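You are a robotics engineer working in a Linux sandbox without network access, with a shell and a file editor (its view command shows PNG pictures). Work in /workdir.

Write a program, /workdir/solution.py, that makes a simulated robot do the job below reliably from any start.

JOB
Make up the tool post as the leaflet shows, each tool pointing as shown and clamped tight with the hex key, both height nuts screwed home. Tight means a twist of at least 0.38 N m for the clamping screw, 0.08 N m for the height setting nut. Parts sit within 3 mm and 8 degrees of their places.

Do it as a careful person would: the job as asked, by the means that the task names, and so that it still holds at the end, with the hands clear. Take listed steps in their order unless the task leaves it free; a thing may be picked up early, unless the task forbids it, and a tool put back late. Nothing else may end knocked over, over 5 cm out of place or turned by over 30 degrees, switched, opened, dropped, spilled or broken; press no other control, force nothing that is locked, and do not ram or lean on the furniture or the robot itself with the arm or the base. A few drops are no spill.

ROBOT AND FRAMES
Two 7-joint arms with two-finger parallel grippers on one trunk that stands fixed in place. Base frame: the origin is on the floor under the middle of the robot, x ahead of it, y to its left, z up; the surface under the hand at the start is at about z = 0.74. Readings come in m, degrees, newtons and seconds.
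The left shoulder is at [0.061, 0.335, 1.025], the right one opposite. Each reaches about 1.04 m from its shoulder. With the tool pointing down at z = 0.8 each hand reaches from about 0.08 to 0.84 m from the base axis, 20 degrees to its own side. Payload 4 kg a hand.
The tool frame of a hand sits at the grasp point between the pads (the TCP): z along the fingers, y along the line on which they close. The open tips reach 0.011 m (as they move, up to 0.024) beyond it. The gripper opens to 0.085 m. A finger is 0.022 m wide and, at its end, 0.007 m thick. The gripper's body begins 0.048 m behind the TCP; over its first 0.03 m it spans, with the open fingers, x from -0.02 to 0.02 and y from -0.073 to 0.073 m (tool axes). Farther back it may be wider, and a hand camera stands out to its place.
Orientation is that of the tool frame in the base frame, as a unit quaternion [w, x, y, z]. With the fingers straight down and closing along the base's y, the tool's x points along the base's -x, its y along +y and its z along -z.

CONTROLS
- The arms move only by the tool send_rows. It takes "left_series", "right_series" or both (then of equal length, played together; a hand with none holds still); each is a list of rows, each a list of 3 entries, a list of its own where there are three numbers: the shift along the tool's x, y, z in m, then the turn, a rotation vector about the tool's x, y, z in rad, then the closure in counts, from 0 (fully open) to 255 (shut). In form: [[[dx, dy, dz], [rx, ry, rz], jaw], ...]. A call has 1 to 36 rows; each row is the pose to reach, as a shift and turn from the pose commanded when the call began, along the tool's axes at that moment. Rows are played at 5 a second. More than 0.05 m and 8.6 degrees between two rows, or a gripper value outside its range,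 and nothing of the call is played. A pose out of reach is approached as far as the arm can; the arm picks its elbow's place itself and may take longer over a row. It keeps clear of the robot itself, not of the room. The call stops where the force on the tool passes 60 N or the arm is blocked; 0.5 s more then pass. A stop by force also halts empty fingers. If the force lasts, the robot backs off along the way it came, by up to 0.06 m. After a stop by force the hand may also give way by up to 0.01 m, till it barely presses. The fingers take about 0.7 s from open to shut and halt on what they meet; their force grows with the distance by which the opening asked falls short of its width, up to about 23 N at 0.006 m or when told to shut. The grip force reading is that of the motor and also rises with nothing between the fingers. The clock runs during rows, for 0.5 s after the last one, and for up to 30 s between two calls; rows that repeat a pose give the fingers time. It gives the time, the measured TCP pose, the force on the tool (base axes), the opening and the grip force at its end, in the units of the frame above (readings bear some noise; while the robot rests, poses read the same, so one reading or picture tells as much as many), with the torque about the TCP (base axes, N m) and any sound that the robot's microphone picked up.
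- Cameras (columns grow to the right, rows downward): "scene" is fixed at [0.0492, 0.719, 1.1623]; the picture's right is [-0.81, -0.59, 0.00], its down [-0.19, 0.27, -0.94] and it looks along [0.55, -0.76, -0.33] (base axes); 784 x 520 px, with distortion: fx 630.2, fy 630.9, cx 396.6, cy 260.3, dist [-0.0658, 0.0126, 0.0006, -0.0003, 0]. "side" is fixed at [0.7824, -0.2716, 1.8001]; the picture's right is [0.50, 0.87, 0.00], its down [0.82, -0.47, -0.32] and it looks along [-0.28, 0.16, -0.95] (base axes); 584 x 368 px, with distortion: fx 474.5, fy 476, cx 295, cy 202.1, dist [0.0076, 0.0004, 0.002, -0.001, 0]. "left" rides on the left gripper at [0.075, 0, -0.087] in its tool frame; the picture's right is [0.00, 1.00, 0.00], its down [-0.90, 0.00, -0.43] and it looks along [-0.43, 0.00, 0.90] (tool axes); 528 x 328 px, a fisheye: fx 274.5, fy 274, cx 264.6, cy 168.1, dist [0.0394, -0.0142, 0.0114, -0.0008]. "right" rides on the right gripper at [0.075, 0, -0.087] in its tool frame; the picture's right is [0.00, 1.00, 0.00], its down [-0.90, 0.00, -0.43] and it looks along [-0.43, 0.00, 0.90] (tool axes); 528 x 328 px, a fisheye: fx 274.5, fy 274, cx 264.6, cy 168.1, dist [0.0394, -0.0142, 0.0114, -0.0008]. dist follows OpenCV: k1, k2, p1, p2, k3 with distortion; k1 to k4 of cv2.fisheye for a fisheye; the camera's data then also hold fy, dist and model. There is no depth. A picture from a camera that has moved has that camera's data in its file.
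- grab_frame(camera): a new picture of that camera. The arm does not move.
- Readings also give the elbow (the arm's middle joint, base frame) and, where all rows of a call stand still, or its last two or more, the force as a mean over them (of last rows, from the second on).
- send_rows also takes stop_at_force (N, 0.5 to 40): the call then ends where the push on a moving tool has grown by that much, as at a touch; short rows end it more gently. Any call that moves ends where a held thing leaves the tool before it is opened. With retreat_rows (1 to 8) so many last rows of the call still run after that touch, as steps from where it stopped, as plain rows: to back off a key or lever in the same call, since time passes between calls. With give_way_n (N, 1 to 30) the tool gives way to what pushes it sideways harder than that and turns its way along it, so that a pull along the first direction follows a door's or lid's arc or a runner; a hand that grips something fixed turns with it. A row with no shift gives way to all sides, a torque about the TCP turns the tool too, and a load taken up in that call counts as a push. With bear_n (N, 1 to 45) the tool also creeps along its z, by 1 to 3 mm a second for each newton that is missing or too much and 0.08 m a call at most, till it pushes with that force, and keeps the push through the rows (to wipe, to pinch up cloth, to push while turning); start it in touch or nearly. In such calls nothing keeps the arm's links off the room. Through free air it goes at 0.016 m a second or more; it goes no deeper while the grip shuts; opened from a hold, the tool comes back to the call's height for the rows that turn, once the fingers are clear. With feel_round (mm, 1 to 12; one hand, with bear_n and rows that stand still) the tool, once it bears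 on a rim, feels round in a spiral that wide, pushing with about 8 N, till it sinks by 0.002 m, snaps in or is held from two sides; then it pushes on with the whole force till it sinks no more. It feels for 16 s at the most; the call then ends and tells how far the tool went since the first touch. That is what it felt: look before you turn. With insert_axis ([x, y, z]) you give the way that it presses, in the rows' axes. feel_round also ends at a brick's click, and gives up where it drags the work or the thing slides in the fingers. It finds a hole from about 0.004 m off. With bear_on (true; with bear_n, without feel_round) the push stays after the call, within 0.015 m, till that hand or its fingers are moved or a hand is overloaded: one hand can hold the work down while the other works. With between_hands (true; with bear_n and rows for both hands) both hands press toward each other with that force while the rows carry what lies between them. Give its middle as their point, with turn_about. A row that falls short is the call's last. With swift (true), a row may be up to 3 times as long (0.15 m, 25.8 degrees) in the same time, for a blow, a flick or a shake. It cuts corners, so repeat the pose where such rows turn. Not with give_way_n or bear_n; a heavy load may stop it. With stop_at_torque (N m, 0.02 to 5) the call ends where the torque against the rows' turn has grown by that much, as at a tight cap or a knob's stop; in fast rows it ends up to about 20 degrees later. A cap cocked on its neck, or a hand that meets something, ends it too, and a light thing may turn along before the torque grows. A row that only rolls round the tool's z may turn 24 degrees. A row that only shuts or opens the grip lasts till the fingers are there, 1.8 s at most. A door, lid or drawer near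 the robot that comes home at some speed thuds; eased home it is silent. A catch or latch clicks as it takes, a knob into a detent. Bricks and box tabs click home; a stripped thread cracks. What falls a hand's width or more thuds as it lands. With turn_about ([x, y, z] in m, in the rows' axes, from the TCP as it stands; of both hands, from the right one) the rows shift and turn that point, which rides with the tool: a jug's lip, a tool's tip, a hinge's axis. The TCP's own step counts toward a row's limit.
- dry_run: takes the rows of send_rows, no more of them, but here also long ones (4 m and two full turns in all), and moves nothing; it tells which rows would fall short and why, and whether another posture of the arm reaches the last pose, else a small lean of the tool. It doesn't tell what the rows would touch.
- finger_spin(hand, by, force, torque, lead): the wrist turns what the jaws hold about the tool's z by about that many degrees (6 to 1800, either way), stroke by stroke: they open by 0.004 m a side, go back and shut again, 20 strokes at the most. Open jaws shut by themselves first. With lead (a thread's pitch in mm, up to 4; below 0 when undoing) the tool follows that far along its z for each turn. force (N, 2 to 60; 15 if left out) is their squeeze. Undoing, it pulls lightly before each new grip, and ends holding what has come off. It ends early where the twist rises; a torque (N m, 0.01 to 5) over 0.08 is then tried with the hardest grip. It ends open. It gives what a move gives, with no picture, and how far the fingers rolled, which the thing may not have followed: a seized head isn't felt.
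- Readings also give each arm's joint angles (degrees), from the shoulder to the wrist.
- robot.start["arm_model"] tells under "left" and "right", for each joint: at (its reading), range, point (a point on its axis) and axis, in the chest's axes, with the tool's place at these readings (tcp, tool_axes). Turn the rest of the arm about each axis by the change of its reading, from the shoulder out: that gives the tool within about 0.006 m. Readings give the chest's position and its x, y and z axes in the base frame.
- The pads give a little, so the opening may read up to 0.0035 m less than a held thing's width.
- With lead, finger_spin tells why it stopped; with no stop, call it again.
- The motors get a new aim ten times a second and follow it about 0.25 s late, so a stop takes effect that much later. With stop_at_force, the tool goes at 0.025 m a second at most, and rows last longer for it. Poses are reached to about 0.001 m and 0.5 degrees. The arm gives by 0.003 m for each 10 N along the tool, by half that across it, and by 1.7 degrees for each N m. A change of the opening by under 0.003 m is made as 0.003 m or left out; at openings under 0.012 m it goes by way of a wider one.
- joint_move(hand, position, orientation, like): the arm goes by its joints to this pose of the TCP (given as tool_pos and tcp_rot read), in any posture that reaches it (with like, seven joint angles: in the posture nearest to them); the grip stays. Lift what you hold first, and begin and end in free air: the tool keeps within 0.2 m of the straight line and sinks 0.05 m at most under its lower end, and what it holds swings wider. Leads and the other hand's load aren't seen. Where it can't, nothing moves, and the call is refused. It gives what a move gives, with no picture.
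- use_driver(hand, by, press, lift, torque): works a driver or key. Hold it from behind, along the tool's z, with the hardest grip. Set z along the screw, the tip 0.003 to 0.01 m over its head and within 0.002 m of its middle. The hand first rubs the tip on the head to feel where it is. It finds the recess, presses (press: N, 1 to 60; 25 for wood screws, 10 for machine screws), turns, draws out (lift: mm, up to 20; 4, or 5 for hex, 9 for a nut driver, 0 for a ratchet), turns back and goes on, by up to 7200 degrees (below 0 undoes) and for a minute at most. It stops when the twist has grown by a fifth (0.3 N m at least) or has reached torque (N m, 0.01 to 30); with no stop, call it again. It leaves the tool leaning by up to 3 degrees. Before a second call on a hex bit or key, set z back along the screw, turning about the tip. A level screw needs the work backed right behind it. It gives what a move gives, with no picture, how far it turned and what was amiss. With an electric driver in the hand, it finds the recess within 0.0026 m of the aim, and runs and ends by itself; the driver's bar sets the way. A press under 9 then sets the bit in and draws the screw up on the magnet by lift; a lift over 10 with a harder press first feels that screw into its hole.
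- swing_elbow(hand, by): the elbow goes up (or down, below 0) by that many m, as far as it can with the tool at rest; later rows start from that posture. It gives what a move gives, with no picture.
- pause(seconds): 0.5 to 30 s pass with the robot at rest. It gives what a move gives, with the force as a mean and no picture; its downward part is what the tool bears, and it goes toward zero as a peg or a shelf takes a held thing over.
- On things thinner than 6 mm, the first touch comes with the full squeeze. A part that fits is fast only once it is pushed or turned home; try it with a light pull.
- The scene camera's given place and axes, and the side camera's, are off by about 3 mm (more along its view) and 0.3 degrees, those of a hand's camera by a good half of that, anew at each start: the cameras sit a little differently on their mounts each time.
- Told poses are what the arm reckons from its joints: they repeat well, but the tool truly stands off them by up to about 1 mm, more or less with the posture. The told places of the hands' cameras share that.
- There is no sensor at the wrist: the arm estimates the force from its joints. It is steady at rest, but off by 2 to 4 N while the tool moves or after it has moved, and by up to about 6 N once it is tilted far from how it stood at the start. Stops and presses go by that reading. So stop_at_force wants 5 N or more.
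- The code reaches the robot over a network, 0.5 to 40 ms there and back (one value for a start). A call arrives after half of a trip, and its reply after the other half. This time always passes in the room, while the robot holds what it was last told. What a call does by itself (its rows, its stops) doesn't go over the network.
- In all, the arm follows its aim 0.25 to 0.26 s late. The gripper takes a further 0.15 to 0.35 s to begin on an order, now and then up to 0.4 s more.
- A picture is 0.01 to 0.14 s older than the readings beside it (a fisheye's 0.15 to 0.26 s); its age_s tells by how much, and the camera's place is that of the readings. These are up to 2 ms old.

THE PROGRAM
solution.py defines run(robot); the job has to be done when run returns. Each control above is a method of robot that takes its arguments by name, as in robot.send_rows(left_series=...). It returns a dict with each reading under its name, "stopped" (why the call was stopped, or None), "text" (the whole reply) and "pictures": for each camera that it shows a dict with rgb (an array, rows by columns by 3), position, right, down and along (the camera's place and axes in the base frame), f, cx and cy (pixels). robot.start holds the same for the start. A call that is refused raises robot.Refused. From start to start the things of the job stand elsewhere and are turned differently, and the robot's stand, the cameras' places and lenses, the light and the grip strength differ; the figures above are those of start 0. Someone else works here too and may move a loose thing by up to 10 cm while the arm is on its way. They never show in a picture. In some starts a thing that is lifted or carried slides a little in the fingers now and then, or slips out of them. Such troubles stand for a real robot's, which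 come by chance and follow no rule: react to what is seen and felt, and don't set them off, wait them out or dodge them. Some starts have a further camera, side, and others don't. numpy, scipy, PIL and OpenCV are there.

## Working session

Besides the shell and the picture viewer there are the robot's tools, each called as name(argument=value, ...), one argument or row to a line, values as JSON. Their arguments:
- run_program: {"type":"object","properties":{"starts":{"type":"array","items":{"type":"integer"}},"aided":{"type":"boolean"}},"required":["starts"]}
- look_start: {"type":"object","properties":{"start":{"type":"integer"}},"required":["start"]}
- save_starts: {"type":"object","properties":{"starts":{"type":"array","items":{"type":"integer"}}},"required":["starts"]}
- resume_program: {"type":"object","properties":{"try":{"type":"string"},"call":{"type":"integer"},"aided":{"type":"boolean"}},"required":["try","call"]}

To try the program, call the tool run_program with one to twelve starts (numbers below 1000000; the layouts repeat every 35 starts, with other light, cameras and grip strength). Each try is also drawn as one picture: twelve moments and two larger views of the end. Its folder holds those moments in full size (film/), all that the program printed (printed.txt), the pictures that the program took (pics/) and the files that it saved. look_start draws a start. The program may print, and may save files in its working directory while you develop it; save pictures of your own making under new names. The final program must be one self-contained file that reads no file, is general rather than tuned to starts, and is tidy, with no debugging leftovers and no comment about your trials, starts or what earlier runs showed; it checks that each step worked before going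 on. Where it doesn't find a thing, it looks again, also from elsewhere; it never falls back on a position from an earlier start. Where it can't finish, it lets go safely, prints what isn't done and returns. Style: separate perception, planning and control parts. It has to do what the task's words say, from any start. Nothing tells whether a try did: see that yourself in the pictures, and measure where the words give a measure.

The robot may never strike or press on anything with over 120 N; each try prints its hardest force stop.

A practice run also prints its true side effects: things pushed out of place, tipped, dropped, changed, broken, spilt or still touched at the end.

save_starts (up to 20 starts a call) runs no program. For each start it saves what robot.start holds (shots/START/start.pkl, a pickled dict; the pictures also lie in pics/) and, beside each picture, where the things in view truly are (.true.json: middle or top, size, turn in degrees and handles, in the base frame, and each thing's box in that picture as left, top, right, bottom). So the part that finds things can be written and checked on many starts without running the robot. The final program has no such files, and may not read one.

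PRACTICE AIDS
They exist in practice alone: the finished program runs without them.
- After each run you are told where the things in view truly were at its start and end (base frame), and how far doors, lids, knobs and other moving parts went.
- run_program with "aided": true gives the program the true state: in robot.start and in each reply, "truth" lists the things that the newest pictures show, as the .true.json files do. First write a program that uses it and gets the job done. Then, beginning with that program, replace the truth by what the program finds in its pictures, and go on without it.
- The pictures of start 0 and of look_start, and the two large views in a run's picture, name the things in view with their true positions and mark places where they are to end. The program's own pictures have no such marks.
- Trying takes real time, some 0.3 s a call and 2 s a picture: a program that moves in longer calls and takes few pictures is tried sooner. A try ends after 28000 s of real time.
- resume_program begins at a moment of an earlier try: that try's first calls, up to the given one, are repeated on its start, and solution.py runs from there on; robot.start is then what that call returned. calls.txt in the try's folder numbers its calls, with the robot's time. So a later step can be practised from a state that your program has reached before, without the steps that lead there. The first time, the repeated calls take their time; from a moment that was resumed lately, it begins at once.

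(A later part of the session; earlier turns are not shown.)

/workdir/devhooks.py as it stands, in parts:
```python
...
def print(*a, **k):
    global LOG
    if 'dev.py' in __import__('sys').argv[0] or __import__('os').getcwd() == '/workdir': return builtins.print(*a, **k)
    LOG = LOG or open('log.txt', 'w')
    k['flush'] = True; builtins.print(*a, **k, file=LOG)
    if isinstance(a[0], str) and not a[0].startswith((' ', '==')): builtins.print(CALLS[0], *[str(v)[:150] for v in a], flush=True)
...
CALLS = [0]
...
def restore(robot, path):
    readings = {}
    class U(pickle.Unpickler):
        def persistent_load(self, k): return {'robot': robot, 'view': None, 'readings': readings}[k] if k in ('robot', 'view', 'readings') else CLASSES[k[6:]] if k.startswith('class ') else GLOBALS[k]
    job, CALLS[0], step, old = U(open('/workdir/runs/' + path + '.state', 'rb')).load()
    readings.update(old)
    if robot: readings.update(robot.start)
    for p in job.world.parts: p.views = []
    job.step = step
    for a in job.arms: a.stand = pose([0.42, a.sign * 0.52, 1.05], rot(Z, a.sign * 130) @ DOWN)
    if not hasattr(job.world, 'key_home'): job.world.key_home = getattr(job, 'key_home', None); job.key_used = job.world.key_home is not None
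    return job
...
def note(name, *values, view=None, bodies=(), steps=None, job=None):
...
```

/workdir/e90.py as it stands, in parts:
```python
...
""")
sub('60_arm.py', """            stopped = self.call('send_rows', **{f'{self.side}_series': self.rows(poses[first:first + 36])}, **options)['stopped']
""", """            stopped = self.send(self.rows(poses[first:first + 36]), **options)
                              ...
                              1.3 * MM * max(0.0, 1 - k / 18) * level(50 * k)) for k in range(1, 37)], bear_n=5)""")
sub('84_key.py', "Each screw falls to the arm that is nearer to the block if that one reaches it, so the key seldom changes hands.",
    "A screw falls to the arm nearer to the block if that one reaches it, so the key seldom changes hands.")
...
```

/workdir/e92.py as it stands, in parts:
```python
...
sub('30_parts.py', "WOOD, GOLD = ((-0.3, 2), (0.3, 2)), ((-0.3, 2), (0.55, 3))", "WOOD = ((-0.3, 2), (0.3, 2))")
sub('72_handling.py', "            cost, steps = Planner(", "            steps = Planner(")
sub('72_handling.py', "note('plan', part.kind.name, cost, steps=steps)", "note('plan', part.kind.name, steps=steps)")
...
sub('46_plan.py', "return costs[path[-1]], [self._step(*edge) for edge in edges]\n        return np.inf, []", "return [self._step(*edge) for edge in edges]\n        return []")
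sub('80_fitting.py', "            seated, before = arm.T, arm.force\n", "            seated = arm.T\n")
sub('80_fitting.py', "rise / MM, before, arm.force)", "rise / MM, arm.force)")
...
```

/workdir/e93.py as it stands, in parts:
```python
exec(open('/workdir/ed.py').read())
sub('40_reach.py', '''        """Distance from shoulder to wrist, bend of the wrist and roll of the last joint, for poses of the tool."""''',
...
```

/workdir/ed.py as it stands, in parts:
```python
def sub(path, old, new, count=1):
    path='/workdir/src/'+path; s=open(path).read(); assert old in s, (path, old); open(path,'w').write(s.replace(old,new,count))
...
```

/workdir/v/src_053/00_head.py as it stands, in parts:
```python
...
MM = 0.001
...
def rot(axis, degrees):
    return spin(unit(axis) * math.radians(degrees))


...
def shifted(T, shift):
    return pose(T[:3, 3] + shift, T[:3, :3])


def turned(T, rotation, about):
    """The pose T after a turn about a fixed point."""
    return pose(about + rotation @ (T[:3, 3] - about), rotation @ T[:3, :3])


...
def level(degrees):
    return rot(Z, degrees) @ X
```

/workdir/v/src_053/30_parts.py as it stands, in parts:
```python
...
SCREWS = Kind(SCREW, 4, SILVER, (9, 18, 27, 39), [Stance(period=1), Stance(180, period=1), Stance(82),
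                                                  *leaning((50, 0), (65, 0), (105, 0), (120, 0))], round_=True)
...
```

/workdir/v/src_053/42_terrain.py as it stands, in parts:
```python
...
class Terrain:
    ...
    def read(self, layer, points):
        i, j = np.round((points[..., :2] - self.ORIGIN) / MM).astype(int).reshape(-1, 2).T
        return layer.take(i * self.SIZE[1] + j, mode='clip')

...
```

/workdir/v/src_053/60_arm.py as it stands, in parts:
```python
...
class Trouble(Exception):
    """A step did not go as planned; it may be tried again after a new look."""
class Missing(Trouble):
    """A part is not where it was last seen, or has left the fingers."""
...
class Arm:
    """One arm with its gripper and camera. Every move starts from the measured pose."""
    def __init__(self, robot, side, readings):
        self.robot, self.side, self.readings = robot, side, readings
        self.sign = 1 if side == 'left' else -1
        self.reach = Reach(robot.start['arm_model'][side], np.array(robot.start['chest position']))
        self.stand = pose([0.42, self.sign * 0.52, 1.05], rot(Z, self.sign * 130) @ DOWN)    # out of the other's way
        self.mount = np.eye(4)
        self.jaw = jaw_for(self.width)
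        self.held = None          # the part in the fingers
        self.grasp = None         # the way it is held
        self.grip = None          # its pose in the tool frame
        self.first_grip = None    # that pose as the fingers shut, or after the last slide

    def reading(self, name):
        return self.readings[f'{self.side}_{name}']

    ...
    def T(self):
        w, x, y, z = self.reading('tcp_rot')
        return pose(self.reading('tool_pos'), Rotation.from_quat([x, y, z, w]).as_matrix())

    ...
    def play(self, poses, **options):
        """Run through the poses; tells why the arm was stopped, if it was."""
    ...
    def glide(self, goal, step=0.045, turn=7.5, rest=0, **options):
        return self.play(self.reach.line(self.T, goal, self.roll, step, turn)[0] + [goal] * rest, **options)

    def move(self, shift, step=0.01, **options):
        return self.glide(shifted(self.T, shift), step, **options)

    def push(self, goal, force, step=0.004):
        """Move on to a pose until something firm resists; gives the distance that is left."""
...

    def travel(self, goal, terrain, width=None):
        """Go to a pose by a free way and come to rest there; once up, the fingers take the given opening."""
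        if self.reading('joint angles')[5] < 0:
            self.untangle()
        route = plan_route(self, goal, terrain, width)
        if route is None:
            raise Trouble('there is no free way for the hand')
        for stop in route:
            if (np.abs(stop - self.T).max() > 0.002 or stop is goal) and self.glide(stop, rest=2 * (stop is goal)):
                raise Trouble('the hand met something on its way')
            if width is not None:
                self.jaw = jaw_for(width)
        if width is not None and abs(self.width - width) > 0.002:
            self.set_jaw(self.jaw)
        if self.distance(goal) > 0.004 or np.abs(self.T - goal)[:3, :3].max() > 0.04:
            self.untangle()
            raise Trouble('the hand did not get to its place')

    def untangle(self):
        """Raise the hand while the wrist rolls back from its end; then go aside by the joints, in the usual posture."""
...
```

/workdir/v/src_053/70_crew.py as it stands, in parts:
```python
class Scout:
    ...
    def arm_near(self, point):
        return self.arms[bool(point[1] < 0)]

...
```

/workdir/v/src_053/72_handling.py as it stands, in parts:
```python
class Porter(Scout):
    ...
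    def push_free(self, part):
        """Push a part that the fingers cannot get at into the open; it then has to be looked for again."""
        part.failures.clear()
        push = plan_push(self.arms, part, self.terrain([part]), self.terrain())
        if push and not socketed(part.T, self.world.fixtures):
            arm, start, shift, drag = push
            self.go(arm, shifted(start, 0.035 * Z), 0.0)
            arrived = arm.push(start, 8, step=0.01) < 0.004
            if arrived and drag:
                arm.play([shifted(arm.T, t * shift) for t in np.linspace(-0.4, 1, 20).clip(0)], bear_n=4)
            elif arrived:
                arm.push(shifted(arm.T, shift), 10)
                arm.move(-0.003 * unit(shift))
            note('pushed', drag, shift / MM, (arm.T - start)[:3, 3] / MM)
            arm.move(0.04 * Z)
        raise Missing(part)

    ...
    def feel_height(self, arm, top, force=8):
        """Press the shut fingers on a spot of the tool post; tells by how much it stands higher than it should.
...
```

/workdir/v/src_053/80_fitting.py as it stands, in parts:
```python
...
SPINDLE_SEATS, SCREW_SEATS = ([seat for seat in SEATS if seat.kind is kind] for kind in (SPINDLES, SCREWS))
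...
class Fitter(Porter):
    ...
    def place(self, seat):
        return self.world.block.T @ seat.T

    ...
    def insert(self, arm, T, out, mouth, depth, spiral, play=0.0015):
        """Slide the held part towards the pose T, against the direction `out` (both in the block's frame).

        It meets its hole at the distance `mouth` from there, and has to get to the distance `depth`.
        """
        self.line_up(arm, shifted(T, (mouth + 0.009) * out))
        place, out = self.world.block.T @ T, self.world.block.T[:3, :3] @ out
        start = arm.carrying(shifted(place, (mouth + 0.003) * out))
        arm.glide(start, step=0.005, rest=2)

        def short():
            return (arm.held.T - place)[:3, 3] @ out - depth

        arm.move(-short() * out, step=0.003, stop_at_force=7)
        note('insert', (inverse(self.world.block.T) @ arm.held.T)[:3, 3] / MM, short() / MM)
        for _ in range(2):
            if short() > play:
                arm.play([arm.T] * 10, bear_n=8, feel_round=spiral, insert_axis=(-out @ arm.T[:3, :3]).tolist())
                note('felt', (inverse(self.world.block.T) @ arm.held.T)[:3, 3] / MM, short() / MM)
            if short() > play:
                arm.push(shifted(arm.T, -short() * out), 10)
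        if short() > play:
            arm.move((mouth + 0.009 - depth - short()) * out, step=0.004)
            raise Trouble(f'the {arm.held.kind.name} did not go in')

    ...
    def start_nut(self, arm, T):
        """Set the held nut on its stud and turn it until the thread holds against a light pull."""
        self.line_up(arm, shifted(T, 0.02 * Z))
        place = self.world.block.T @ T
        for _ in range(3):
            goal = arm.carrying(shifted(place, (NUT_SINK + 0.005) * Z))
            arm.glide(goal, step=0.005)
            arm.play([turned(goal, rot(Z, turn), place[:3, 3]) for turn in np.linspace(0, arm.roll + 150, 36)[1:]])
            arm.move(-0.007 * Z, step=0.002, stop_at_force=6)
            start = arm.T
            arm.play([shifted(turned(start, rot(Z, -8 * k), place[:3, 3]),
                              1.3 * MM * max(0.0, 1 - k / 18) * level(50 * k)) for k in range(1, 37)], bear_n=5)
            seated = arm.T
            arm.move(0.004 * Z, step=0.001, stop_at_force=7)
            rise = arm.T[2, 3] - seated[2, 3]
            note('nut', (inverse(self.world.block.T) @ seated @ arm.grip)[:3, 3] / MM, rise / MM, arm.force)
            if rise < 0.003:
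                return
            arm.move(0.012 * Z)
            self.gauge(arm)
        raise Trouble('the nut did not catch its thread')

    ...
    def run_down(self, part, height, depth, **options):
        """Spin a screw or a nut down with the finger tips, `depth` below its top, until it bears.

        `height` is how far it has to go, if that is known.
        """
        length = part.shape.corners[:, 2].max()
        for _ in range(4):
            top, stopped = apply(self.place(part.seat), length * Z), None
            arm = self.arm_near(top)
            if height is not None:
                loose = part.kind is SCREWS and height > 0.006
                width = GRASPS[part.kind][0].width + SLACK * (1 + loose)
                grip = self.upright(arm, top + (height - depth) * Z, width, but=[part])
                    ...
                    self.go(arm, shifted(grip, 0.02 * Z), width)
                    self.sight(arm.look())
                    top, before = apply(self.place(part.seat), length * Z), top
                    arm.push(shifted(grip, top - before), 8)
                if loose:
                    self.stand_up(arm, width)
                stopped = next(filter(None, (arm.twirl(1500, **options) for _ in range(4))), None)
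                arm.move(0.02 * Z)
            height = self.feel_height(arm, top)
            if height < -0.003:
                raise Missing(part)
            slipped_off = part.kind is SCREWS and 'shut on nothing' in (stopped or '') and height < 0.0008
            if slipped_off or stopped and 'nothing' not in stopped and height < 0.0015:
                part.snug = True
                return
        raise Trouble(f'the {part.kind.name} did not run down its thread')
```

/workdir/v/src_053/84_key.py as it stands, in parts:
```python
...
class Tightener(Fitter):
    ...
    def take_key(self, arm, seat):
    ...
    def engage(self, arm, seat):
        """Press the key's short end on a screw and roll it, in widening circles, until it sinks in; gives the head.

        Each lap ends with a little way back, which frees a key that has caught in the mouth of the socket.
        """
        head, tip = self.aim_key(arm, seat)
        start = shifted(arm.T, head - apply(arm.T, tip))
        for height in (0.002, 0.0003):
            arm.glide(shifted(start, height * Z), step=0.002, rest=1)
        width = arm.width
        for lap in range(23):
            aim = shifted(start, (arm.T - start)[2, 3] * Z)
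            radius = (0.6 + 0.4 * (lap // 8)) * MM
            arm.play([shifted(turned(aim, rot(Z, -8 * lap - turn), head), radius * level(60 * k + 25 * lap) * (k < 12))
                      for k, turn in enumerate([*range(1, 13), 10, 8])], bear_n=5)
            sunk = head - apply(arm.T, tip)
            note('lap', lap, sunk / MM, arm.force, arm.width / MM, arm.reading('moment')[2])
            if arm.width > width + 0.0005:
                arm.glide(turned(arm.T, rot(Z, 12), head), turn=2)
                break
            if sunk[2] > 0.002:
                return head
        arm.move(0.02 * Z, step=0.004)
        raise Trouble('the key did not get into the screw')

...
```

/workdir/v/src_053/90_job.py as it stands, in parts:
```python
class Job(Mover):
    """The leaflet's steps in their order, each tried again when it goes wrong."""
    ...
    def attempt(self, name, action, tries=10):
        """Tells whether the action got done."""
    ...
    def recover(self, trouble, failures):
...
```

```bash
cd /workdir && sed -n 173,345p runs/054_start75/log.txt | grep -v "wrench\| lap \|DRIFT\|gauge\|block \[" | cut -c1-230
```

```text
== 467 fit the near left screw 0 t 678.2 wall 463 cpu 108
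   467 plan screw pick l g1 tilt0 | place l g1 tilt0
   475 inspect screw [-0.3  -0.14 -0.26] 0.82 TRUE [ 1.53 -0.53  0.14] yaw -90.0 0 tilt 0 0.0 
   475 plan screw pick l g1 tilt0 | place l g1 tilt0
   479 hover [ 0.35 -0.4   0.  ] 0.79 TRUE [ 1.19 -0.13  0.13] yaw -90.0 94 tilt 0 0.0 
   481 took 13.3 13.0 24.5 0.57 
   483 plan screw place l g1 tilt0
   487 slid? 0.6 0.61 
   489 insert [-25.88  68.18  61.04] 2.54 
  # 494 785.5 finger_spin ['fingers rolled: 900.0', 'strokes: 6'] [-1.3  1.   3. ]
  # 495 852.4 finger_spin ['fingers rolled: 720.0', 'strokes: 5'] [-0.3 -0.6  2.4]
  # 496 928.5 finger_spin ['fingers rolled: 540.0', 'strokes: 4'] [-0.5  2.2  3.1]
  # 497 991.0 finger_spin ['fingers rolled: 367.0', 'strokes: 7'] [0.5 0.3 3.3]
  # 501 996.9 send_rows ['stopped in row 7 (left hand): force'] [-0.8  0.4  5. ]
   502 height 0.1 [-0.5  0.5 11.4] 
  # 509 1066.3 finger_spin ['fingers rolled: 407.0', 'strokes: 9'] [-0.7 -1.9  3.7]
  # 510 1148.8 finger_spin ['fingers rolled: 478.0', 'strokes: 12'] [1.1 0.7 4.3]
  # 511 1206.2 finger_spin ['fingers rolled: 284.0', 'strokes: 7', 'stopped: it turns too hard, or the strokes slip, at about 0.27 N m'] [-0.2 -1.4  2.9]
  # 516 1213.0 send_rows ['stopped in row 7 (left hand): force'] [-0.5  0.3  4.2]
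  # 517 1214.2 send_rows ['stopped in row 2 (left hand): force'] [-0.4  0.6  4.5]
   517 height 0.1 [-0.4  0.6  4.5] 
== 519 fit the far left screw 0 t 1215.1 wall 812 cpu 114
   519 plan screw 
   526 inspect screw [ 0.39 -0.52  2.52] 0.42 TRUE [ 1.95  0.83 -1.79] yaw 6.0 -122 tilt 80 82.0 
   526 plan screw pick l g19 tilt0 | put l g19 tilt0 @[0.61 0.23 0.75] | pick l g4 tilt45 | place l g4 tilt36
   530 hover [0.55 0.25 0.08] 0.5 TRUE [ 1.41  0.6  -1.87] yaw 6.0 9 tilt 80 82.0 
   532 took 28.8 28.3 25.0 0.55 
   534 plan screw put l g19 tilt0 @[0.61 0.23 0.75] | pick l g4 tilt45 | place l g4 tilt36
   543 plan screw pick l g4 tilt45 | place l g4 tilt36
   550 inspect screw [ 0.09 -0.21  0.35] 0.45 TRUE [-0.17  0.01 -1.86] yaw -146.0 -90 tilt 81 82.0 
   550 plan screw pick l g4 tilt45 | place l g4 tilt36
   554 hover [-2.24 -0.55  0.06] 0.63 TRUE [ 1.49  0.51 -1.91] yaw -146.0 -87 tilt 81 82.0 
   556 took 12.7 13.0 24.8 0.68 
   558 plan screw place l g4 tilt36
   564 insert [26.57 68.6  59.04] 0.54 
  # 574 1362.6 finger_spin ['fingers rolled: 890.0', 'strokes: 6'] [0.  1.2 3.4]
  # 575 1432.9 finger_spin ['fingers rolled: 900.0', 'strokes: 6'] [-1.8  0.5  2. ]
  # 576 1493.9 finger_spin ['fingers rolled: 521.0', 'strokes: 7'] [0.9 0.6 2.7]
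  # 577 1560.6 finger_spin ['fingers rolled: 479.0', 'strokes: 9'] [0.  0.7 2.2]
  # 583 1568.0 send_rows ['stopped in row 2 (left hand): force'] [-2.2  0.1  4.6]
   583 height 0.32 [-2.2  0.1  4.6] 
  # 589 1641.9 finger_spin ['fingers rolled: 542.0', 'strokes: 9'] [-0.9  0.6  2.7]
  # 590 1680.9 finger_spin ['fingers rolled: 323.0', 'strokes: 5', 'stopped: it turns too hard, or the strokes slip, at about 0.22 N m'] [-1.6  0.3  2.1]
  # 596 1688.5 send_rows ['stopped in row 2 (left hand): force'] [-1.4  1.7  4.4]
   596 height 0.11 [-1.4  1.7  4.4] 
== 598 fit the far right screw 0 t 1689.4 wall 1141 cpu 125
   598 plan screw pick r g1 tilt0 | place r g1 tilt0
   607 inspect screw [-0.3  -0.23  0.18] 0.75 TRUE [0.13 0.07 0.14] yaw -90.0 0 tilt 0 0.0 
   607 plan screw pick r g0 tilt0 | place r g0 tilt0
   610 hover [-0.07  0.21 -0.02] 0.83 TRUE [ 0.2  -0.13  0.16] yaw -90.0 -164 tilt 0 0.0 
   612 took 11.2 13.0 24.8 1.04 
   614 plan screw place r g0 tilt0
   618 slid? 0.57 0.57 
   620 insert [ 26.29 -68.78  59.73] 1.23 
  # 625 1789.6 finger_spin ['fingers rolled: 830.0', 'strokes: 6'] [ 0.7 -1.7  0.3]
  # 626 1860.2 finger_spin ['fingers rolled: 910.0', 'strokes: 6'] [-1.3 -1.4 -1. ]
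  # 627 1917.5 finger_spin ['fingers rolled: 449.0', 'strokes: 6', 'stopped: it turns too hard, or the strokes slip, at about 0.22 N m'] [ 0.1  0.  -0.2]
  # 631 1923.4 send_rows ['stopped in row 7 (right hand): force'] [-0.8 -0.3  2.9]
  # 632 1924.7 send_rows ['stopped in row 2 (right hand): force'] [ 0.2 -0.1  2.5]
   632 height 0.57 [ 0.2 -0.1  2.5] 
== 634 fit the near right screw 0 t 1925.6 wall 1340 cpu 129
   634 plan screw pick r g21 tilt0 | put r g21 tilt0 @[0.41 0.14 0.74] | pick r g4 tilt45 | place r g4 tilt37
   641 inspect screw [ 0.56 -0.93  0.28] 0.44 TRUE [-3.35  2.17 -1.84] yaw -18.0 52 tilt 81 82.0 
   641 plan screw pick r g16 tilt0 | put r g16 tilt0 @[0.41 0.14 0.74] | pick r g4 tilt45 | place r g4 tilt37
   644 hover [ 0.4  -0.52  0.  ] 0.36 TRUE [-3.65  2.64 -1.84] yaw -18.0 -127 tilt 81 82.0 
   646 took 6.5 7.5 23.8 -1.51 
   648 slid? 0.6 0.71 
   648 plan screw put r g16 tilt0 @[0.41 0.14 0.74] | pick r g4 tilt45 | place r g4 tilt37
   652 slid? 0.38 0.65 
   656 plan screw pick r g4 tilt45 | place r g4 tilt37
   663 inspect screw [-2.72 -0.34  0.  ] 0.51 TRUE [ 0.36 -1.95 -1.84] yaw 93.0 155 tilt 81 82.0 
   663 plan screw pick r g4 tilt45 | place r g4 tilt37
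   667 hover [0.65 0.07 0.02] 0.63 TRUE [ 0.12 -1.3  -1.86] yaw 93.0 -28 tilt 81 82.0 
   669 took 12.7 13.0 24.8 0.43 
   671 slid? 0.65 0.67 
   671 plan screw place r g4 tilt37
   677 insert [-26.25 -68.61  59.93] 1.43 
  # 687 2064.7 finger_spin ['fingers rolled: 840.0', 'strokes: 6'] [ 0.3 -0.3  0. ]
  # 688 2135.3 finger_spin ['fingers rolled: 900.0', 'strokes: 6'] [-0.3 -2.6  0.3]
  # 689 2200.6 finger_spin ['fingers rolled: 516.0', 'strokes: 6'] [ 0.8 -2.1  0.4]
  # 690 2271.7 finger_spin ['fingers rolled: 424.0', 'strokes: 9', 'stopped: it turns too hard, or the strokes slip, at about 0.23 N m'] [0.  0.1 1.1]
  # 695 2278.3 send_rows ['stopped in row 7 (right hand): force'] [-1.6 -1.6  1.4]
  # 696 2279.6 send_rows ['stopped in row 2 (right hand): force'] [-1.1 -1.6  1.3]
   696 height 0.74 [-1.1 -1.6  1.3] 
== 698 tighten the near left screw 0 t 2280.5 wall 1590 cpu 141
   707 inspect key [-0.39  0.2  -0.43] 0.75 TRUE [ 1.97 -0.67  0.03] yaw -92.0 -2 tilt 0 90.0 
   707 plan key pick r g25 tilt0 | pass l g0 tilt65 @[ 0.52 -0.    0.95] | place l g0 tilt0
   713 hover [ 0.83  0.92 -0.09] 0.86 TRUE [ 0.95 -1.65  0.14] yaw -92.0 -2 tilt 0 90.0 
   715 took 7.1 6.9 24.5 0.56 
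   717 plan key pass l g0 tilt65 @[ 0.52 -0.    0.95] | place l g0 tilt0
   730 took 5.9 6.0 [-1.9 -0.7  2.2] [-0.8 -2.9 -2.1] 
   733 plan key place l g0 tilt0
   741 tip [-2.4  -0.4  42.15] [0.34 0.56 0.65 0.36 0.36 0.32] 
  # 743 2359.8 send_rows ['stopped in row 7 (left hand): force'] [-1.9  0.8  4.4]
  # 744 2361.0 send_rows ['stopped in row 3 (left hand): force'] [-2.   0.8  3.9]
   744 rim 1.9 error [-0.64 -0.2   0.  ] [ 0.45  0.56 -0.  ] [-2.89 -0.21 44.05] 
tighten the near left screw: the key did not get into the screw
== 753 tighten the near left screw 1 t 2377.3 wall 1672 cpu 145
   753 plan key place l g0 tilt0
   759 tip [-3.8   0.4  42.15] [0.26 0.49 0.52 0.39 0.2  0.2 ] 
  # 761 2389.1 send_rows ['stopped in row 7 (left hand): force'] [-1.5 -0.5  4.8]
  # 762 2390.2 send_rows ['stopped in row 3 (left hand): force'] [-2.4 -0.1  4.1]
   762 rim 2.28 error [-0.53 -0.07  0.  ] [ 0.58  0.81 -0.  ] [-4.65  0.48 44.42] 
   778 key grip 5.9 [-1.5  0.4  3.4] 
   796 ease 0.32 [ 7.8 -7.2  7.8] 6.5 
   797 ease 0.24 [ 8.7 -5.7  6.6] 5.9 
   798 ease 0.15 [ 6.9 -3.4  5.2] 5.9 
   799 ease 0.13 [ 6.7 -2.8  3.1] 6.5 
   800 ease 0.1 [ 5.9 -1.9  2.9] 6.5 
   809 standing [-0.3  -1.4   0.88] [ 1.62 -4.92 -1.73] 0.62 TRUE [ 1.49 -0.2  -3.31] yaw 0.0 -19 tilt 90 85.1 
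   813 key grip 5.9 [-0.3  1.3  4.2] 
== 818 tighten the far left screw 0 t 2483.1 wall 1796 cpu 147
   818 plan key place l g0 tilt0
```

```bash
cd /workdir && cat > e94.py <<'E'
exec(open('/workdir/ed.py').read())
sub('60_arm.py', '''        self.first_grip = None    # that pose as the fingers shut, or after the last slide
''', '''        self.first_grip = None    # that pose as the fingers shut, or after the last slide
        self.idle = self.force    # the force that the arm seemed to feel at its last halt in free air
''')
sub('60_arm.py', '''    def travel(self, goal, terrain, width=None):''', '''    def bear(self, poses, force, way=-Z, **options):
        """Run through the poses while pressing that way, and the harder if the arm overrates its own push."""
        self.play(poses, bear_n=force + float(np.clip(-self.idle @ way - 1, 0, 5)), **options)

    def travel(self, goal, terrain, width=None):''')
sub('60_arm.py', '''            raise Trouble('the hand did not get to its place')
''', '''            raise Trouble('the hand did not get to its place')
        self.idle = self.force
''')
sub('72_handling.py', '''arm.play([shifted(arm.T, t * shift) for t in np.linspace(-0.4, 1, 20).clip(0)], bear_n=4)''',
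 '''arm.bear([shifted(arm.T, t * shift) for t in np.linspace(-0.4, 1, 20).clip(0)], 4)''')
sub('80_fitting.py', '''arm.play([arm.T] * 10, bear_n=8, feel_round=spiral, insert_axis=(-out @ arm.T[:3, :3]).tolist())''',
 '''arm.bear([arm.T] * 10, 8, -out, feel_round=spiral, insert_axis=(-out @ arm.T[:3, :3]).tolist())''')
sub('80_fitting.py', '''            arm.play([shifted(turned(start, rot(Z, -8 * k), place[:3, 3]),
                              1.3 * MM * max(0.0, 1 - k / 18) * level(50 * k)) for k in range(1, 37)], bear_n=5)''',
'''            arm.bear([shifted(turned(start, rot(Z, -8 * k), place[:3, 3]),
                              1.3 * MM * max(0.0, 1 - k / 18) * level(50 * k)) for k in range(1, 37)], 5)''')
sub('84_key.py', '''            radius = (0.6 + 0.4 * (lap // 8)) * MM
            arm.play([shifted(turned(aim, rot(Z, -8 * lap - turn), head), radius * level(60 * k + 25 * lap) * (k < 12))
                      for k, turn in enumerate([*range(1, 13), 10, 8])], bear_n=5)''',
'''            radius, press = (0.6 + 0.4 * (lap // 8)) * MM, 5 + lap // 8
            arm.bear([shifted(turned(aim, rot(Z, -8 * lap - turn), head), radius * level(60 * k + 25 * lap) * (k < 12))
                      for k, turn in enumerate([*range(1, 13), 10, 8])], press)''')
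sub('84_key.py', '''note('lap', lap, sunk / MM, arm.force, arm.width / MM, arm.reading('moment')[2])''',
'''note('lap', lap, sunk / MM, arm.force, arm.width / MM, arm.reading('moment')[2], arm.idle)''')
sub('80_fitting.py', '''            height = self.feel_height(arm, top)
            if height < -0.003:
                raise Missing(part)
            slipped_off = part.kind is SCREWS and 'shut on nothing' in (stopped or '') and height < 0.0008
            if slipped_off or stopped and 'nothing' not in stopped and height < 0.0015:''',
'''            slipping = 'shut on nothing' in (stopped or '') or not stopped and height is not None and height < 0.0015
            height = self.feel_height(arm, top)
            if height < -0.003:
                raise Missing(part)
            if (stopped and 'nothing' not in stopped and height < 0.0015
                    or part.kind is SCREWS and slipping and height < 0.0008):''')
sub('80_fitting.py', '''        `height` is how far it has to go, if that is known.
''', '''        `height` is how far it has to go, if that is known. A screw also bears if it is down and the fingers slip on it.
''')
E
python3 e94.py; sed -i "s/    for a in job.arms: a.stand = pose/    for a in job.arms: a.idle = getattr(a, 'idle', np.zeros(3))\n    for a in job.arms: a.stand = pose/" devhooks.py
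cat > v/keyexp.py <<'E'
Job.attempt.__defaults__ = (4,)
def run(robot):
    job = Job(robot)
    steps = dict(job.steps())
    for name in ('find the things', 'draw the block within reach', 'fit the right holder', 'fit the right tool', 'fit the far right screw'):
        if not job.attempt(name, steps[name]): return
    seat = SCREW_SEATS[2]
    arm = job.arm_near(job.world.home[:3, 3])
    if not job.attempt('take key', lambda: job.take_key(arm, seat)): return
    note('STEP', 'tighten the far right screw', 0, job=job)
    new = Arm.bear
    def old(self, poses, force, way=-Z, **o): self.play(poses, bear_n=5, **o)
    for trial in range(8):
        Arm.bear = new if trial % 2 else old
        print('trial %d %s' % (trial, 'new' if trial % 2 else 'old'))
        n = CALLS[0]
        try:
            job.take_key(arm, seat)
            axis = job.engage(arm, seat)
            print('engaged after %d calls, idle %s' % (CALLS[0] - n, arm.idle))
            arm.glide(turned(arm.T, rot(Z, -25), axis), turn=3) if 0 else None
            for turn in (2, 3, -6, 3):
                arm.glide(turned(arm.T, rot(Z, turn), axis), turn=2)
                if not arm.move(0.012 * Z, step=0.002, stop_at_force=9): break
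            arm.move(0.012 * Z)
        except Trouble as e:
            print('failed: %s, idle %s' % (e, arm.idle))
            if isinstance(e, Missing): job.attempt('again', lambda: job.recover(e, 1))
E
./build.sh dev v/keyexp.py
```

```text
3546 solution.py
```

run_program(
  starts=[75,24,15],
  aided=true,
)

```text
start 75: the program ran to its end; ended at 934 s after 487 calls; force stops 0; side effects: post key is still touched; picture: runs/055_start75/film.png
truly, at the start (base frame, m): locking plunger middle [0.683, -0.145, 0.748], turned 31.0 degrees; cam spindle middle [0.397, 0.131, 0.762], turned 125.0 degrees; spare tool holder middle [0.436, -0.086, 0.768], turned -112.0 degrees; spare turning tool middle [0.618, -0.263, 0.755], turned -102.0 degrees; locking plunger middle [0.518, 0.002, 0.748], turned 98.0 degrees; cam spindle middle [0.53, 0.225, 0.773], turned -90.0 degrees; spare tool holder middle [0.615, 0.231, 0.777], turned 90.0 degrees; spare turning tool middle [0.415, 0.301, 0.752], turned -64.0 degrees; clamping screw middle [0.53, -0.22, 0.765], turned -90.0 degrees; clamping screw middle [0.547, -0.323, 0.745], turned -18.0 degrees; height setting nut middle [0.518, -0.378, 0.755], turned 37.0 degrees; clamping screw middle [0.53, 0.28, 0.765], turned -90.0 degrees; clamping screw middle [0.523, 0.386, 0.745], turned 6.0 degrees; height setting nut middle [0.711, 0.14, 0.755], turned 62.0 degrees; large hex key middle [0.418, 0.033, 0.759], turned -92.0 degrees; hex key rest middle [0.418, 0.033, 0.748], turned -92.0 degrees
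truly, at the end (base frame, m): locking plunger middle [0.683, -0.145, 0.748], turned 31.0 degrees; cam spindle middle [0.397, 0.131, 0.762], turned 125.0 degrees; spare tool holder middle [0.616, -0.035, 0.798], turned -86.0 degrees; spare turning tool middle [0.608, -0.043, 0.786], turned -86.0 degrees; locking plunger middle [0.478, 0.081, 0.748], turned 99.0 degrees; cam spindle middle [0.53, 0.225, 0.773], turned -90.0 degrees; spare tool holder middle [0.615, 0.231, 0.777], turned 90.0 degrees; spare turning tool middle [0.415, 0.301, 0.752], turned -64.0 degrees; clamping screw middle [0.642, -0.042, 0.806], turned -27.0 degrees; clamping screw middle [0.547, -0.323, 0.745], turned -18.0 degrees; height setting nut middle [0.518, -0.378, 0.755], turned 37.0 degrees; clamping screw middle [0.53, 0.28, 0.765], turned -90.0 degrees; clamping screw middle [0.523, 0.386, 0.745], turned 6.0 degrees; height setting nut middle [0.711, 0.14, 0.755], turned 62.0 degrees; large hex key middle [0.598, -0.045, 0.853], turned 5.0 degrees; tool post block middle [0.612, 0.024, 0.781], turned -86.0 degrees
108 fit the right holder: the holder did not go in
236 take key: a key is not where it should be
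289 trial 0 old
309 failed: the block was not where it had been, idle [-0.4  0.1  3.1]
309 trial 1 new
322 engaged after 13 calls, idle [-0.6  0.5  3.4]
325 trial 2 old
343 failed: a key is not where it should be, idle [-2.3 -0.2  2.2]
365 trial 3 new
410 engaged after 45 calls, idle [-0.4 -0.2  3.1]
413 trial 4 old
426 engaged after 13 calls, idle [-0.6 -1.6  2.6]
429 trial 5 new
443 engaged after 14 calls, idle [-0.9  0.3  4.7]
446 trial 6 old
460 engaged after 14 calls, idle [-0.9 -0.7  1.9]
463 trial 7 new
484 engaged after 21 calls, idle [-0.8  0.9  3.5]

start 24: the program ran to its end; ended at 717 s after 346 calls; force stops 0; side effects: none; picture: runs/055_start24/film.png
truly, at the start (base frame, m): locking plunger middle [0.527, -0.095, 0.748], turned 54.0 degrees; cam spindle middle [0.551, 0.006, 0.762], turned -51.0 degrees; spare tool holder middle [0.437, -0.146, 0.768], turned -22.0 degrees; spare turning tool middle [0.701, -0.17, 0.755], turned 4.0 degrees; locking plunger middle [0.425, 0.285, 0.748], turned -101.0 degrees; cam spindle middle [0.58, 0.225, 0.773], turned -90.0 degrees; spare tool holder middle [0.719, 0.227, 0.777], turned 12.0 degrees; spare turning tool middle [0.543, 0.385, 0.746], turned -88.0 degrees; clamping screw middle [0.58, -0.22, 0.765], turned -90.0 degrees; clamping screw middle [0.615, -0.315, 0.745], turned -83.0 degrees; height setting nut middle [0.712, -0.336, 0.752], turned -78.0 degrees; clamping screw middle [0.629, 0.24, 0.754], turned -16.0 degrees; clamping screw middle [0.614, 0.344, 0.754], turned -154.0 degrees; height setting nut middle [0.537, 0.08, 0.755], turned 0.0 degrees; second holder board middle [0.605, 0.275, 0.759], turned -90.0 degrees; large hex key middle [0.454, 0.049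, 0.759], turned -78.0 degrees
truly, at the end (base frame, m): locking plunger middle [0.527, -0.095, 0.748], turned 54.0 degrees; cam spindle middle [0.551, 0.006, 0.762], turned -51.0 degrees; spare tool holder middle [0.655, -0.03, 0.798], turned -90.0 degrees; spare turning tool middle [0.647, -0.037, 0.786], turned -89.0 degrees; locking plunger middle [0.425, 0.285, 0.748], turned -101.0 degrees; cam spindle middle [0.58, 0.225, 0.773], turned -90.0 degrees; spare tool holder middle [0.719, 0.227, 0.777], turned 12.0 degrees; spare turning tool middle [0.543, 0.385, 0.746], turned -88.0 degrees; clamping screw middle [0.681, -0.038, 0.806], turned -74.0 degrees; clamping screw middle [0.615, -0.315, 0.745], turned -83.0 degrees; height setting nut middle [0.712, -0.336, 0.752], turned -78.0 degrees; clamping screw middle [0.629, 0.24, 0.754], turned -16.0 degrees; clamping screw middle [0.614, 0.344, 0.754], turned -154.0 degrees; height setting nut middle [0.537, 0.08, 0.755], turned 0.0 degrees; large hex key middle [0.661, 0.452, 0.743], turned -31.0 degrees; second holder board middle [0.605, 0.275, 0.759], turned -90.0 degrees
214 take key: a key is not where it should be
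258 take key: a key is not where it should be
300 take key: a key is not where it should be
346 take key: a key is not where it should be

start 15: the program ran to its end; ended at 843 s after 424 calls; force stops 0; side effects: post key is still touched; picture: runs/055_start15/film.png
truly, at the start (base frame, m): locking plunger middle [0.456, -0.211, 0.757], turned -48.0 degrees; cam spindle middle [0.405, -0.135, 0.762], turned 41.0 degrees; spare tool holder middle [0.648, -0.17, 0.777], turned -128.0 degrees; spare turning tool middle [0.541, -0.328, 0.746], turned -66.0 degrees; locking plunger middle [0.47, 0.127, 0.748], turned 63.0 degrees; cam spindle middle [0.53, 0.225, 0.773], turned -90.0 degrees; spare tool holder middle [0.415, 0.41, 0.768], turned 128.0 degrees; spare turning tool middle [0.451, 0.296, 0.755], turned 89.0 degrees; clamping screw middle [0.53, -0.22, 0.765], turned -90.0 degrees; clamping screw middle [0.555, -0.259, 0.754], turned -111.0 degrees; height setting nut middle [0.401, -0.187, 0.755], turned -39.0 degrees; clamping screw middle [0.553, 0.264, 0.754], turned 61.0 degrees; clamping screw middle [0.535, 0.377, 0.745], turned -25.0 degrees; height setting nut middle [0.627, 0.424, 0.755], turned 106.0 degrees; second holder board middle [0.555, 0.275, 0.759], turned -90.0 degrees; first holder board middle [0.555, -0.215, 0.759], turned -90.0 degrees
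truly, at the end (base frame, m): locking plunger middle [0.456, -0.211, 0.757], turned -48.0 degrees; cam spindle middle [0.405, -0.135, 0.762], turned 41.0 degrees; spare tool holder middle [0.605, -0.03, 0.816], turned -89.0 degrees; spare turning tool middle [0.597, -0.038, 0.805], turned -90.0 degrees; locking plunger middle [0.47, 0.127, 0.748], turned 63.0 degrees; cam spindle middle [0.53, 0.225, 0.773], turned -90.0 degrees; spare tool holder middle [0.415, 0.41, 0.768], turned 128.0 degrees; spare turning tool middle [0.451, 0.296, 0.755], turned 89.0 degrees; clamping screw middle [0.53, -0.22, 0.765], turned -90.0 degrees; clamping screw middle [0.631, -0.038, 0.825], turned -88.0 degrees; height setting nut middle [0.401, -0.187, 0.755], turned -39.0 degrees; clamping screw middle [0.553, 0.264, 0.754], turned 61.0 degrees; clamping screw middle [0.535, 0.377, 0.745], turned -25.0 degrees; height setting nut middle [0.627, 0.424, 0.755], turned 106.0 degrees; large hex key middle [0.614, -0.078, 0.853], turned 68.0 degrees; tool post block middle [0.605, 0.03, 0.781], turned -90.0 degrees
244 trial 0 old
248 failed: a key is not where it should be, idle [-0.1  0.3 -0.6]
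275 trial 1 new
322 engaged after 47 calls, idle [-0.2  0.4  1.8]
325 trial 2 old
339 engaged after 14 calls, idle [-0.3  1.1  0.9]
342 trial 3 new
355 engaged after 13 calls, idle [-0.1  0.1  0.3]
358 trial 4 old
371 engaged after 13 calls, idle [ 0.2 -0.5  0.7]
374 trial 5 new
387 engaged after 13 calls, idle [ 0.7  1.7 -0.2]
390 trial 6 old
405 engaged after 15 calls, idle [-0.8  0.4  1.2]
408 trial 7 new
421 engaged after 13 calls, idle [-0.8  0.2  0. ]
```

```bash
cd /workdir; grep -n "== .* take key 0" runs/055_start24/log.txt; sed -n '/take key 0/,$p' runs/055_start24/log.txt | cut -c1-250
```

```text
58:== 188 take key 0 t 486.9 wall 413 cpu 71
== 188 take key 0 t 486.9 wall 413 cpu 71
   197 inspect key [ 1.01 -0.52  0.59] 0.79 TRUE [0.25 2.75 0.  ] yaw -78.0 12 tilt 0 90.0 
   197 plan key 
   197 makeshift ('right', array([ 0.,  0., 56.]), array([ 0.05, -0.25, -0.97]), np.float64(0.07592136667178365)) 
   203 hover [-1.16  1.15 -0.11] 0.86 TRUE [1.47 1.54 0.11] yaw -78.0 12 tilt 0 90.1 
   205 took 7.5 6.5 44.3 0.6 
   207 gauge [-0.4  -0.6  -0.06] [0.06 0.08 0.13] 0.76 TRUE [ 0.9   1.69 -0.51] yaw -78.0 12 tilt 1 90.1 
  # 211 533.5 send_rows ['stopped in row 11 (right hand): force'] [-0.8 -0.4  3.1]
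  # 212 534.5 send_rows ['stopped in row 3 (right hand): force'] [-0.8 -0.6  3.2]
take key: a key is not where it should be
== 215 take key 1 t 537.0 wall 446 cpu 75
   234 found [('key', array([455.77, -81.63, 743.12]), np.float64(0.84))] {} 
   234 plan key 
   241 inspect key [-0.14  0.22 -0.06] 0.81 TRUE [  0.59 -11.68  -0.05] yaw 163.0 -107 tilt 0 90.1 
   241 plan key 
   241 makeshift ('left', array([ 0.,  0., 56.]), array([ 0.,  0., -1.]), np.float64(1.430002988294086)) 
   247 hover [ 0.06 -1.05 -0.05] 0.91 TRUE [  0.58 -10.81   0.  ] yaw 163.0 -107 tilt 0 90.1 
   249 took 7.2 6.5 44.8 -0.88 
   251 gauge [-0.43  0.6  -0.13] [ 0.05 -0.36  0.72] 0.72 TRUE [  1.18 -11.92  -0.18] yaw 162.0 -108 tilt 0 89.7 
  # 255 593.5 send_rows ['stopped in row 10 (left hand): force'] [-0.7  0.2  2.1]
  # 256 594.5 send_rows ['stopped in row 3 (left hand): force'] [-1.  -0.9  1.2]
take key: a key is not where it should be
== 259 take key 2 t 597.0 wall 493 cpu 82
   278 found [('key', array([659.91, 434.17, 743.77]), np.float64(0.85))] {} 
   278 plan key 
   285 inspect key [-0.27  0.04 -0.72] 0.81 TRUE [-0.27  0.09 -0.04] yaw 90.0 180 tilt 0 90.0 
   285 plan key 
   285 makeshift ('left', array([ 0.,  0., 56.]), array([ 0., -0., -1.]), np.float64(1.4300029995735375)) 
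   289 hover [ 0.16 -0.88  0.02] 0.88 TRUE [-0.41  0.98 -0.07] yaw 90.0 180 tilt 0 90.0 
   291 took 7.5 6.5 44.4 -0.97 
   293 gauge [-0.05  0.33 -0.01] [0.29 0.04 0.65] 0.76 TRUE [-0.76  1.33  0.25] yaw 89.0 179 tilt 0 89.9 
  # 297 647.8 send_rows ['stopped in row 11 (left hand): force'] [-1.   0.8  2. ]
  # 298 648.8 send_rows ['stopped in row 3 (left hand): force'] [-0.2  0.7  1.9]
take key: a key is not where it should be
== 301 take key 3 t 651.3 wall 535 cpu 89
   322 found [('key', array([455.81, -79.44, 742.93]), np.float64(0.83))] {} 
   322 plan key 
   329 inspect key [-0.33 -0.07  0.07] 0.9 TRUE [ 1.47 10.34  0.  ] yaw -31.0 59 tilt 0 90.0 
   329 plan key 
   329 makeshift ('left', array([ 0.,  0., 56.]), array([-0., -0., -1.]), np.float64(1.4300030004160114)) 
   335 hover [ 0.63 -0.35  0.03] 0.86 TRUE [ 0.72 10.57 -0.04] yaw -31.0 59 tilt 0 90.1 
   337 took 7.5 6.5 45.2 -1.01 
   339 gauge [-0.61  1.92 -0.19] [ 0.32 -0.19  0.09] 0.84 TRUE [ 0.9  10.2  -0.37] yaw -31.0 59 tilt 0 90.3 
  # 343 713.2 send_rows ['stopped in row 11 (left hand): force'] [-0.6 -0.4  1.1]
  # 344 714.3 send_rows ['stopped in row 3 (left hand): force'] [-0.5 -0.6  0.8]
take key: a key is not where it should be
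```

```bash
cd /workdir && sed -n '/take key 0/,$p' runs/055_start75/log.txt | cut -c1-200 | head -120
```

```text
== 227 take key 0 t 537.8 wall 537 cpu 167
   236 inspect key [ 3.41 -3.17 11.16] 0.31 TRUE [  0.81 -12.15 -41.61] yaw -92.0 75 tilt 0 39.8 
take key: a key is not where it should be
== 237 take key 1 t 553.4 wall 550 cpu 170
   255 gone plunger [516.99   1.85 748.04] 
   255 found [('key', array([402.21,  26.43, 759.25]), np.float64(0.84)), ('plunger', array([477.04,  81.75, 746.88]), np.float64(0.75))] {} 
   262 inspect key [-0.18 -0.08 -0.23] 0.79 TRUE [ 2.36 -0.29 -0.02] yaw -92.0 -2 tilt 0 90.0 
   262 plan key pick r g25 tilt0 | pass l g0 tilt65 @[ 0.52 -0.    0.95] | place l g0 tilt0
   268 hover [ 0.81  0.62 -0.06] 0.88 TRUE [ 1.43 -0.95  0.06] yaw -92.0 -2 tilt 0 90.0 
   270 took 7.1 6.9 24.1 0.97 
   272 gauge [-0.64 -0.92 -0.49] [ 0.24 -0.69  0.07] 0.74 TRUE [ 0.6  -0.72  0.39] yaw -92.0 -2 tilt 0 89.3 
   272 plan key pass l g0 tilt65 @[ 0.52 -0.    0.95] | place l g0 tilt0
   281 gauge [-1.16 -0.27  0.71] [-0.38  0.53  0.59] 0.74 TRUE [-0.13 -1.25 -1.78] yaw 179.0 -93 tilt 24 86.7 
   285 took 5.9 6.0 [ 0.3 -0.2  1.1] [-1.  -3.  -3.9] 
   288 gauge [0.26 0.5  0.4 ] [0.03 0.39 0.6 ] 0.6 TRUE [ 0.28 -0.53 -1.78] yaw 178.0 -94 tilt 25 87.1 
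   288 plan key place l g0 tilt0
== 289 tighten the far right screw 0 t 625.2 wall 610 cpu 177
trial 0 old
   289 plan key place l g0 tilt0
   297 block [0. 0. 0.] 0.1 
failed: the block was not where it had been, idle [-0.4  0.1  3.1]
trial 1 new
   309 plan key place l g0 tilt0
   315 block [-0.21 -0.39  0.  ] 0.65 
   315 tip [ 0.1  -0.2  42.15] [0.56 0.72 0.74 0.51 0.31 0.32] 
  # 317 668.1 send_rows ['stopped in row 8 (left hand): force'] [-0.6  0.1  3.2]
  # 318 669.4 send_rows ['stopped in row 4 (left hand): force'] [-0.1  1.   4. ]
   318 rim 0.78 error [-0.33 -0.09  0.  ] [-0.42 -0.27 -0.  ] [-0.02 -0.11 42.92] 
   322 lap 0 [-0.33  1.03  2.79] [ 0.1 -0.7  5.9] 5.9 -0.21 [-0.6  0.5  3.4] 
engaged after 13 calls, idle [-0.6  0.5  3.4]
trial 2 old
   325 plan key place l g0 tilt0
   332 block [ 0.02 -0.03  0.  ] 0.65 
   332 tip [ 2.4   0.9  42.15] [0.5  0.47 0.72 0.49 0.3  0.12] 
  # 334 691.5 send_rows ['stopped in row 4 (left hand): force'] [-1.4  0.7  4.6]
  # 335 693.0 send_rows ['stopped in row 5 (left hand): force'] [-1.8  1.8  2.8]
   335 rim 9.28 error [-0.61 -0.33  0.  ] [-0.08  0.19 -0.  ] [-2.16  1.32 51.43] 
  # 340 704.7 send_rows ['stopped in row 9 (left hand): force'] [-1.7  0.5  2.8]
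  # 341 705.9 send_rows ['stopped in row 3 (left hand): force'] [-0.4 -0.2  0.9]
failed: a key is not where it should be, idle [-2.3 -0.2  2.2]
== 344 again 0 t 708.3 wall 700 cpu 181
   365 found [('key', array([499.05, -73.05, 743.16]), np.float64(0.87))] {} 
trial 3 new
   365 plan key pick r g3 tilt0 | pass l g0 tilt55 @[0.4  0.   0.99] | place l g0 tilt0
   372 inspect key [-0.38 -0.08 -0.15] 0.86 TRUE [-4.69 -0.54 -0.01] yaw -83.0 -173 tilt 180 90.0 
   372 plan key pick r g3 tilt0 | pass l g0 tilt55 @[0.4  0.   0.99] | place l g0 tilt0
   376 hover [-0.32  0.28  0.04] 0.93 TRUE [-4.36 -0.82 -0.04] yaw -83.0 -173 tilt 180 90.0 
   378 took 7.1 6.9 25.2 -1.31 
   380 gauge [0.29 0.15 0.05] [-0.45  0.02 -0.76] 0.77 TRUE [-4.98 -0.1   0.04] yaw -83.0 -172 tilt 180 90.1 
   380 plan key pass l g0 tilt55 @[0.4  0.   0.99] | place l g0 tilt0
   388 gauge [-0.46 -0.82  0.83] [ 0.14 -0.04  0.74] 0.66 TRUE [-3.32  0.63 -0.35] yaw 0.0 -121 tilt 125 126.8 
   392 took 5.9 6.0 [-0.9 -0.4  1.4] [ 0.2 -1.  -2.1] 
   395 gauge [-0.03 -0.22 -0.04] [-0.23 -0.12 -0.73] 0.62 TRUE [-3.33  0.49 -0.2 ] yaw 0.0 -121 tilt 124 127.3 
   395 plan key place l g0 tilt0
   403 block [-0.18  0.09  0.  ] 0.64 
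   403 tip [-0.3  -0.3  42.15] [0.51 0.71 0.72 0.48 0.29 0.33] 
  # 405 797.2 send_rows ['stopped in row 8 (left hand): force'] [-0.9  1.2  4.4]
  # 406 798.5 send_rows ['stopped in row 4 (left hand): force'] [0.  0.5 5.1]
   406 rim -0.33 error [-0.52 -0.2   0.  ] [-0.35  0.1   0.  ] [ 0.42 -0.1  41.81] 
   410 lap 0 [-0.37  0.79  4.69] [-0.2 -1.2  6.8] 5.9 -0.05 [-0.4 -0.2  3.1] 
engaged after 45 calls, idle [-0.4 -0.2  3.1]
trial 4 old
   413 plan key place l g0 tilt0
   419 block [0.4  0.02 0.  ] 0.66 
   419 tip [-0.2  -0.1  42.15] [0.54 0.67 0.73 0.51 0.32 0.34] 
  # 421 820.4 send_rows ['stopped in row 8 (left hand): force'] [0.5 0.9 5. ]
  # 422 821.7 send_rows ['stopped in row 4 (left hand): force'] [0.1 1.2 5. ]
   422 rim -0.01 error [-0.4  0.4  0. ] [-1.2  0.5 -0. ] [ 0.2  -0.5  42.14] 
   426 lap 0 [-0.22  1.11  4.31] [ 1.1 -3.4  3.5] 5.9 -0.12 [-0.6 -1.6  2.6] 
engaged after 13 calls, idle [-0.6 -1.6  2.6]
trial 5 new
   429 plan key place l g0 tilt0
   435 block [ 0.09 -0.11  0.  ] 0.65 
   435 tip [-0.5  -0.   42.15] [0.49 0.74 0.77 0.55 0.33 0.38] 
  # 437 843.2 send_rows ['stopped in row 6 (left hand): force'] [0.5 0.7 5.1]
  # 438 844.6 send_rows ['stopped in row 4 (left hand): force'] [-0.7  0.6  4.9]
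   438 rim -0.33 error [-0.67  0.04  0.  ] [-0.68  0.5   0.  ] [ 0.36 -0.04 41.82] 
   442 lap 0 [-1.    0.72 -0.11] [0.2 0.5 9.6] 5.9 -0.05 [-0.9  0.3  4.7] 
   443 lap 1 [0.02 0.92 5.  ] [ 0.3 -0.5  7.8] 5.9 -0.06 [-0.9  0.3  4.7] 
engaged after 14 calls, idle [-0.9  0.3  4.7]
trial 6 old
   446 plan key place l g0 tilt0
   452 block [-0.25  0.18  0.  ] 0.65 
   452 tip [-0.5  -0.3  42.15] [0.47 0.7  0.73 0.52 0.3  0.33] 
  # 454 869.7 send_rows ['stopped in row 7 (left hand): force'] [-0.7  0.6  4. ]
  # 455 871.0 send_rows ['stopped in row 4 (left hand): force'] [-0.6  0.5  4.3]
   455 rim -0.33 error [-0.73 -0.06  0.  ] [-0.58  0.5   0.  ] [ 0.42 -0.24 41.81] 
   459 lap 0 [-0.09 -0.68 -0.11] [-1.   0.2  6.2] 5.9 0.05 [-0.9 -0.7  1.9] 
   460 lap 1 [0.32 0.82 3.19] [ 0.  -0.6  4.7] 5.9 0.0 [-0.9 -0.7  1.9] 
engaged after 14 calls, idle [-0.9 -0.7  1.9]
trial 7 new
   463 plan key place l g0 tilt0
   469 block [0.08 0.07 0.  ] 0.65 
   469 tip [-0.2  -0.   42.15] [0.46 0.63 0.74 0.52 0.25 0.35] 
  # 471 896.2 send_rows ['stopped in row 8 (left hand): force'] [-0.7  0.7  4.4]
  # 472 897.6 send_rows ['stopped in row 4 (left hand): force'] [-0.9  1.3  4.6]
   472 rim -0.12 error [-0.35  0.22  0.  ] [-0.98  0.32  0.  ] [ 0.22 -0.22 42.02] 
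   476 lap 0 [-1.04  0.32  0.1 ] [-1.7  0.   8.1] 5.9 -0.16 [-0.8  0.9  3.5] 
   477 lap 1 [ 0.25 -0.18  0.2 ] [-1.2  0.9  6.3] 5.9 -0.12 [-0.8  0.9  3.5] 
   478 lap 2 [-0.03  0.04  0.3 ] [-1.3  0.   6.7] 5.9 -0.13 [-0.8  0.9  3.5] 
   479 lap 3 [0.16 0.2  0.1 ] [-0.7  1.5  6.5] 5.9 -0.14 [-0.8  0.9  3.5] 
   480 lap 4 [-0.28  0.21  0.1 ] [-0.6 -1.1  5.8] 5.9 -0.05 [-0.8  0.9  3.5] 
   481 lap 5 [-0.1 -0.4  0.4] [1.5 0.5 6.8] 5.9 -0.2 [-0.8  0.9  3.5] 
   482 lap 6 [ 0.14 -0.13  0.4 ] [-0.5  0.5  6.7] 5.9 -0.13 [-0.8  0.9  3.5] 
   483 lap 7 [0.59 0.24 1.5 ] [ 0.4 -0.6  5.5] 5.9 -0.24 [-0.8  0.9  3.5] 
   484 lap 8 [ 0.06 -0.04  5.1 ] [-2.1  0.6  9.8] 5.9 -0.14 [-0.8  0.9  3.5] 
engaged after 21 calls, idle [-0.8  0.9  3.5]
```

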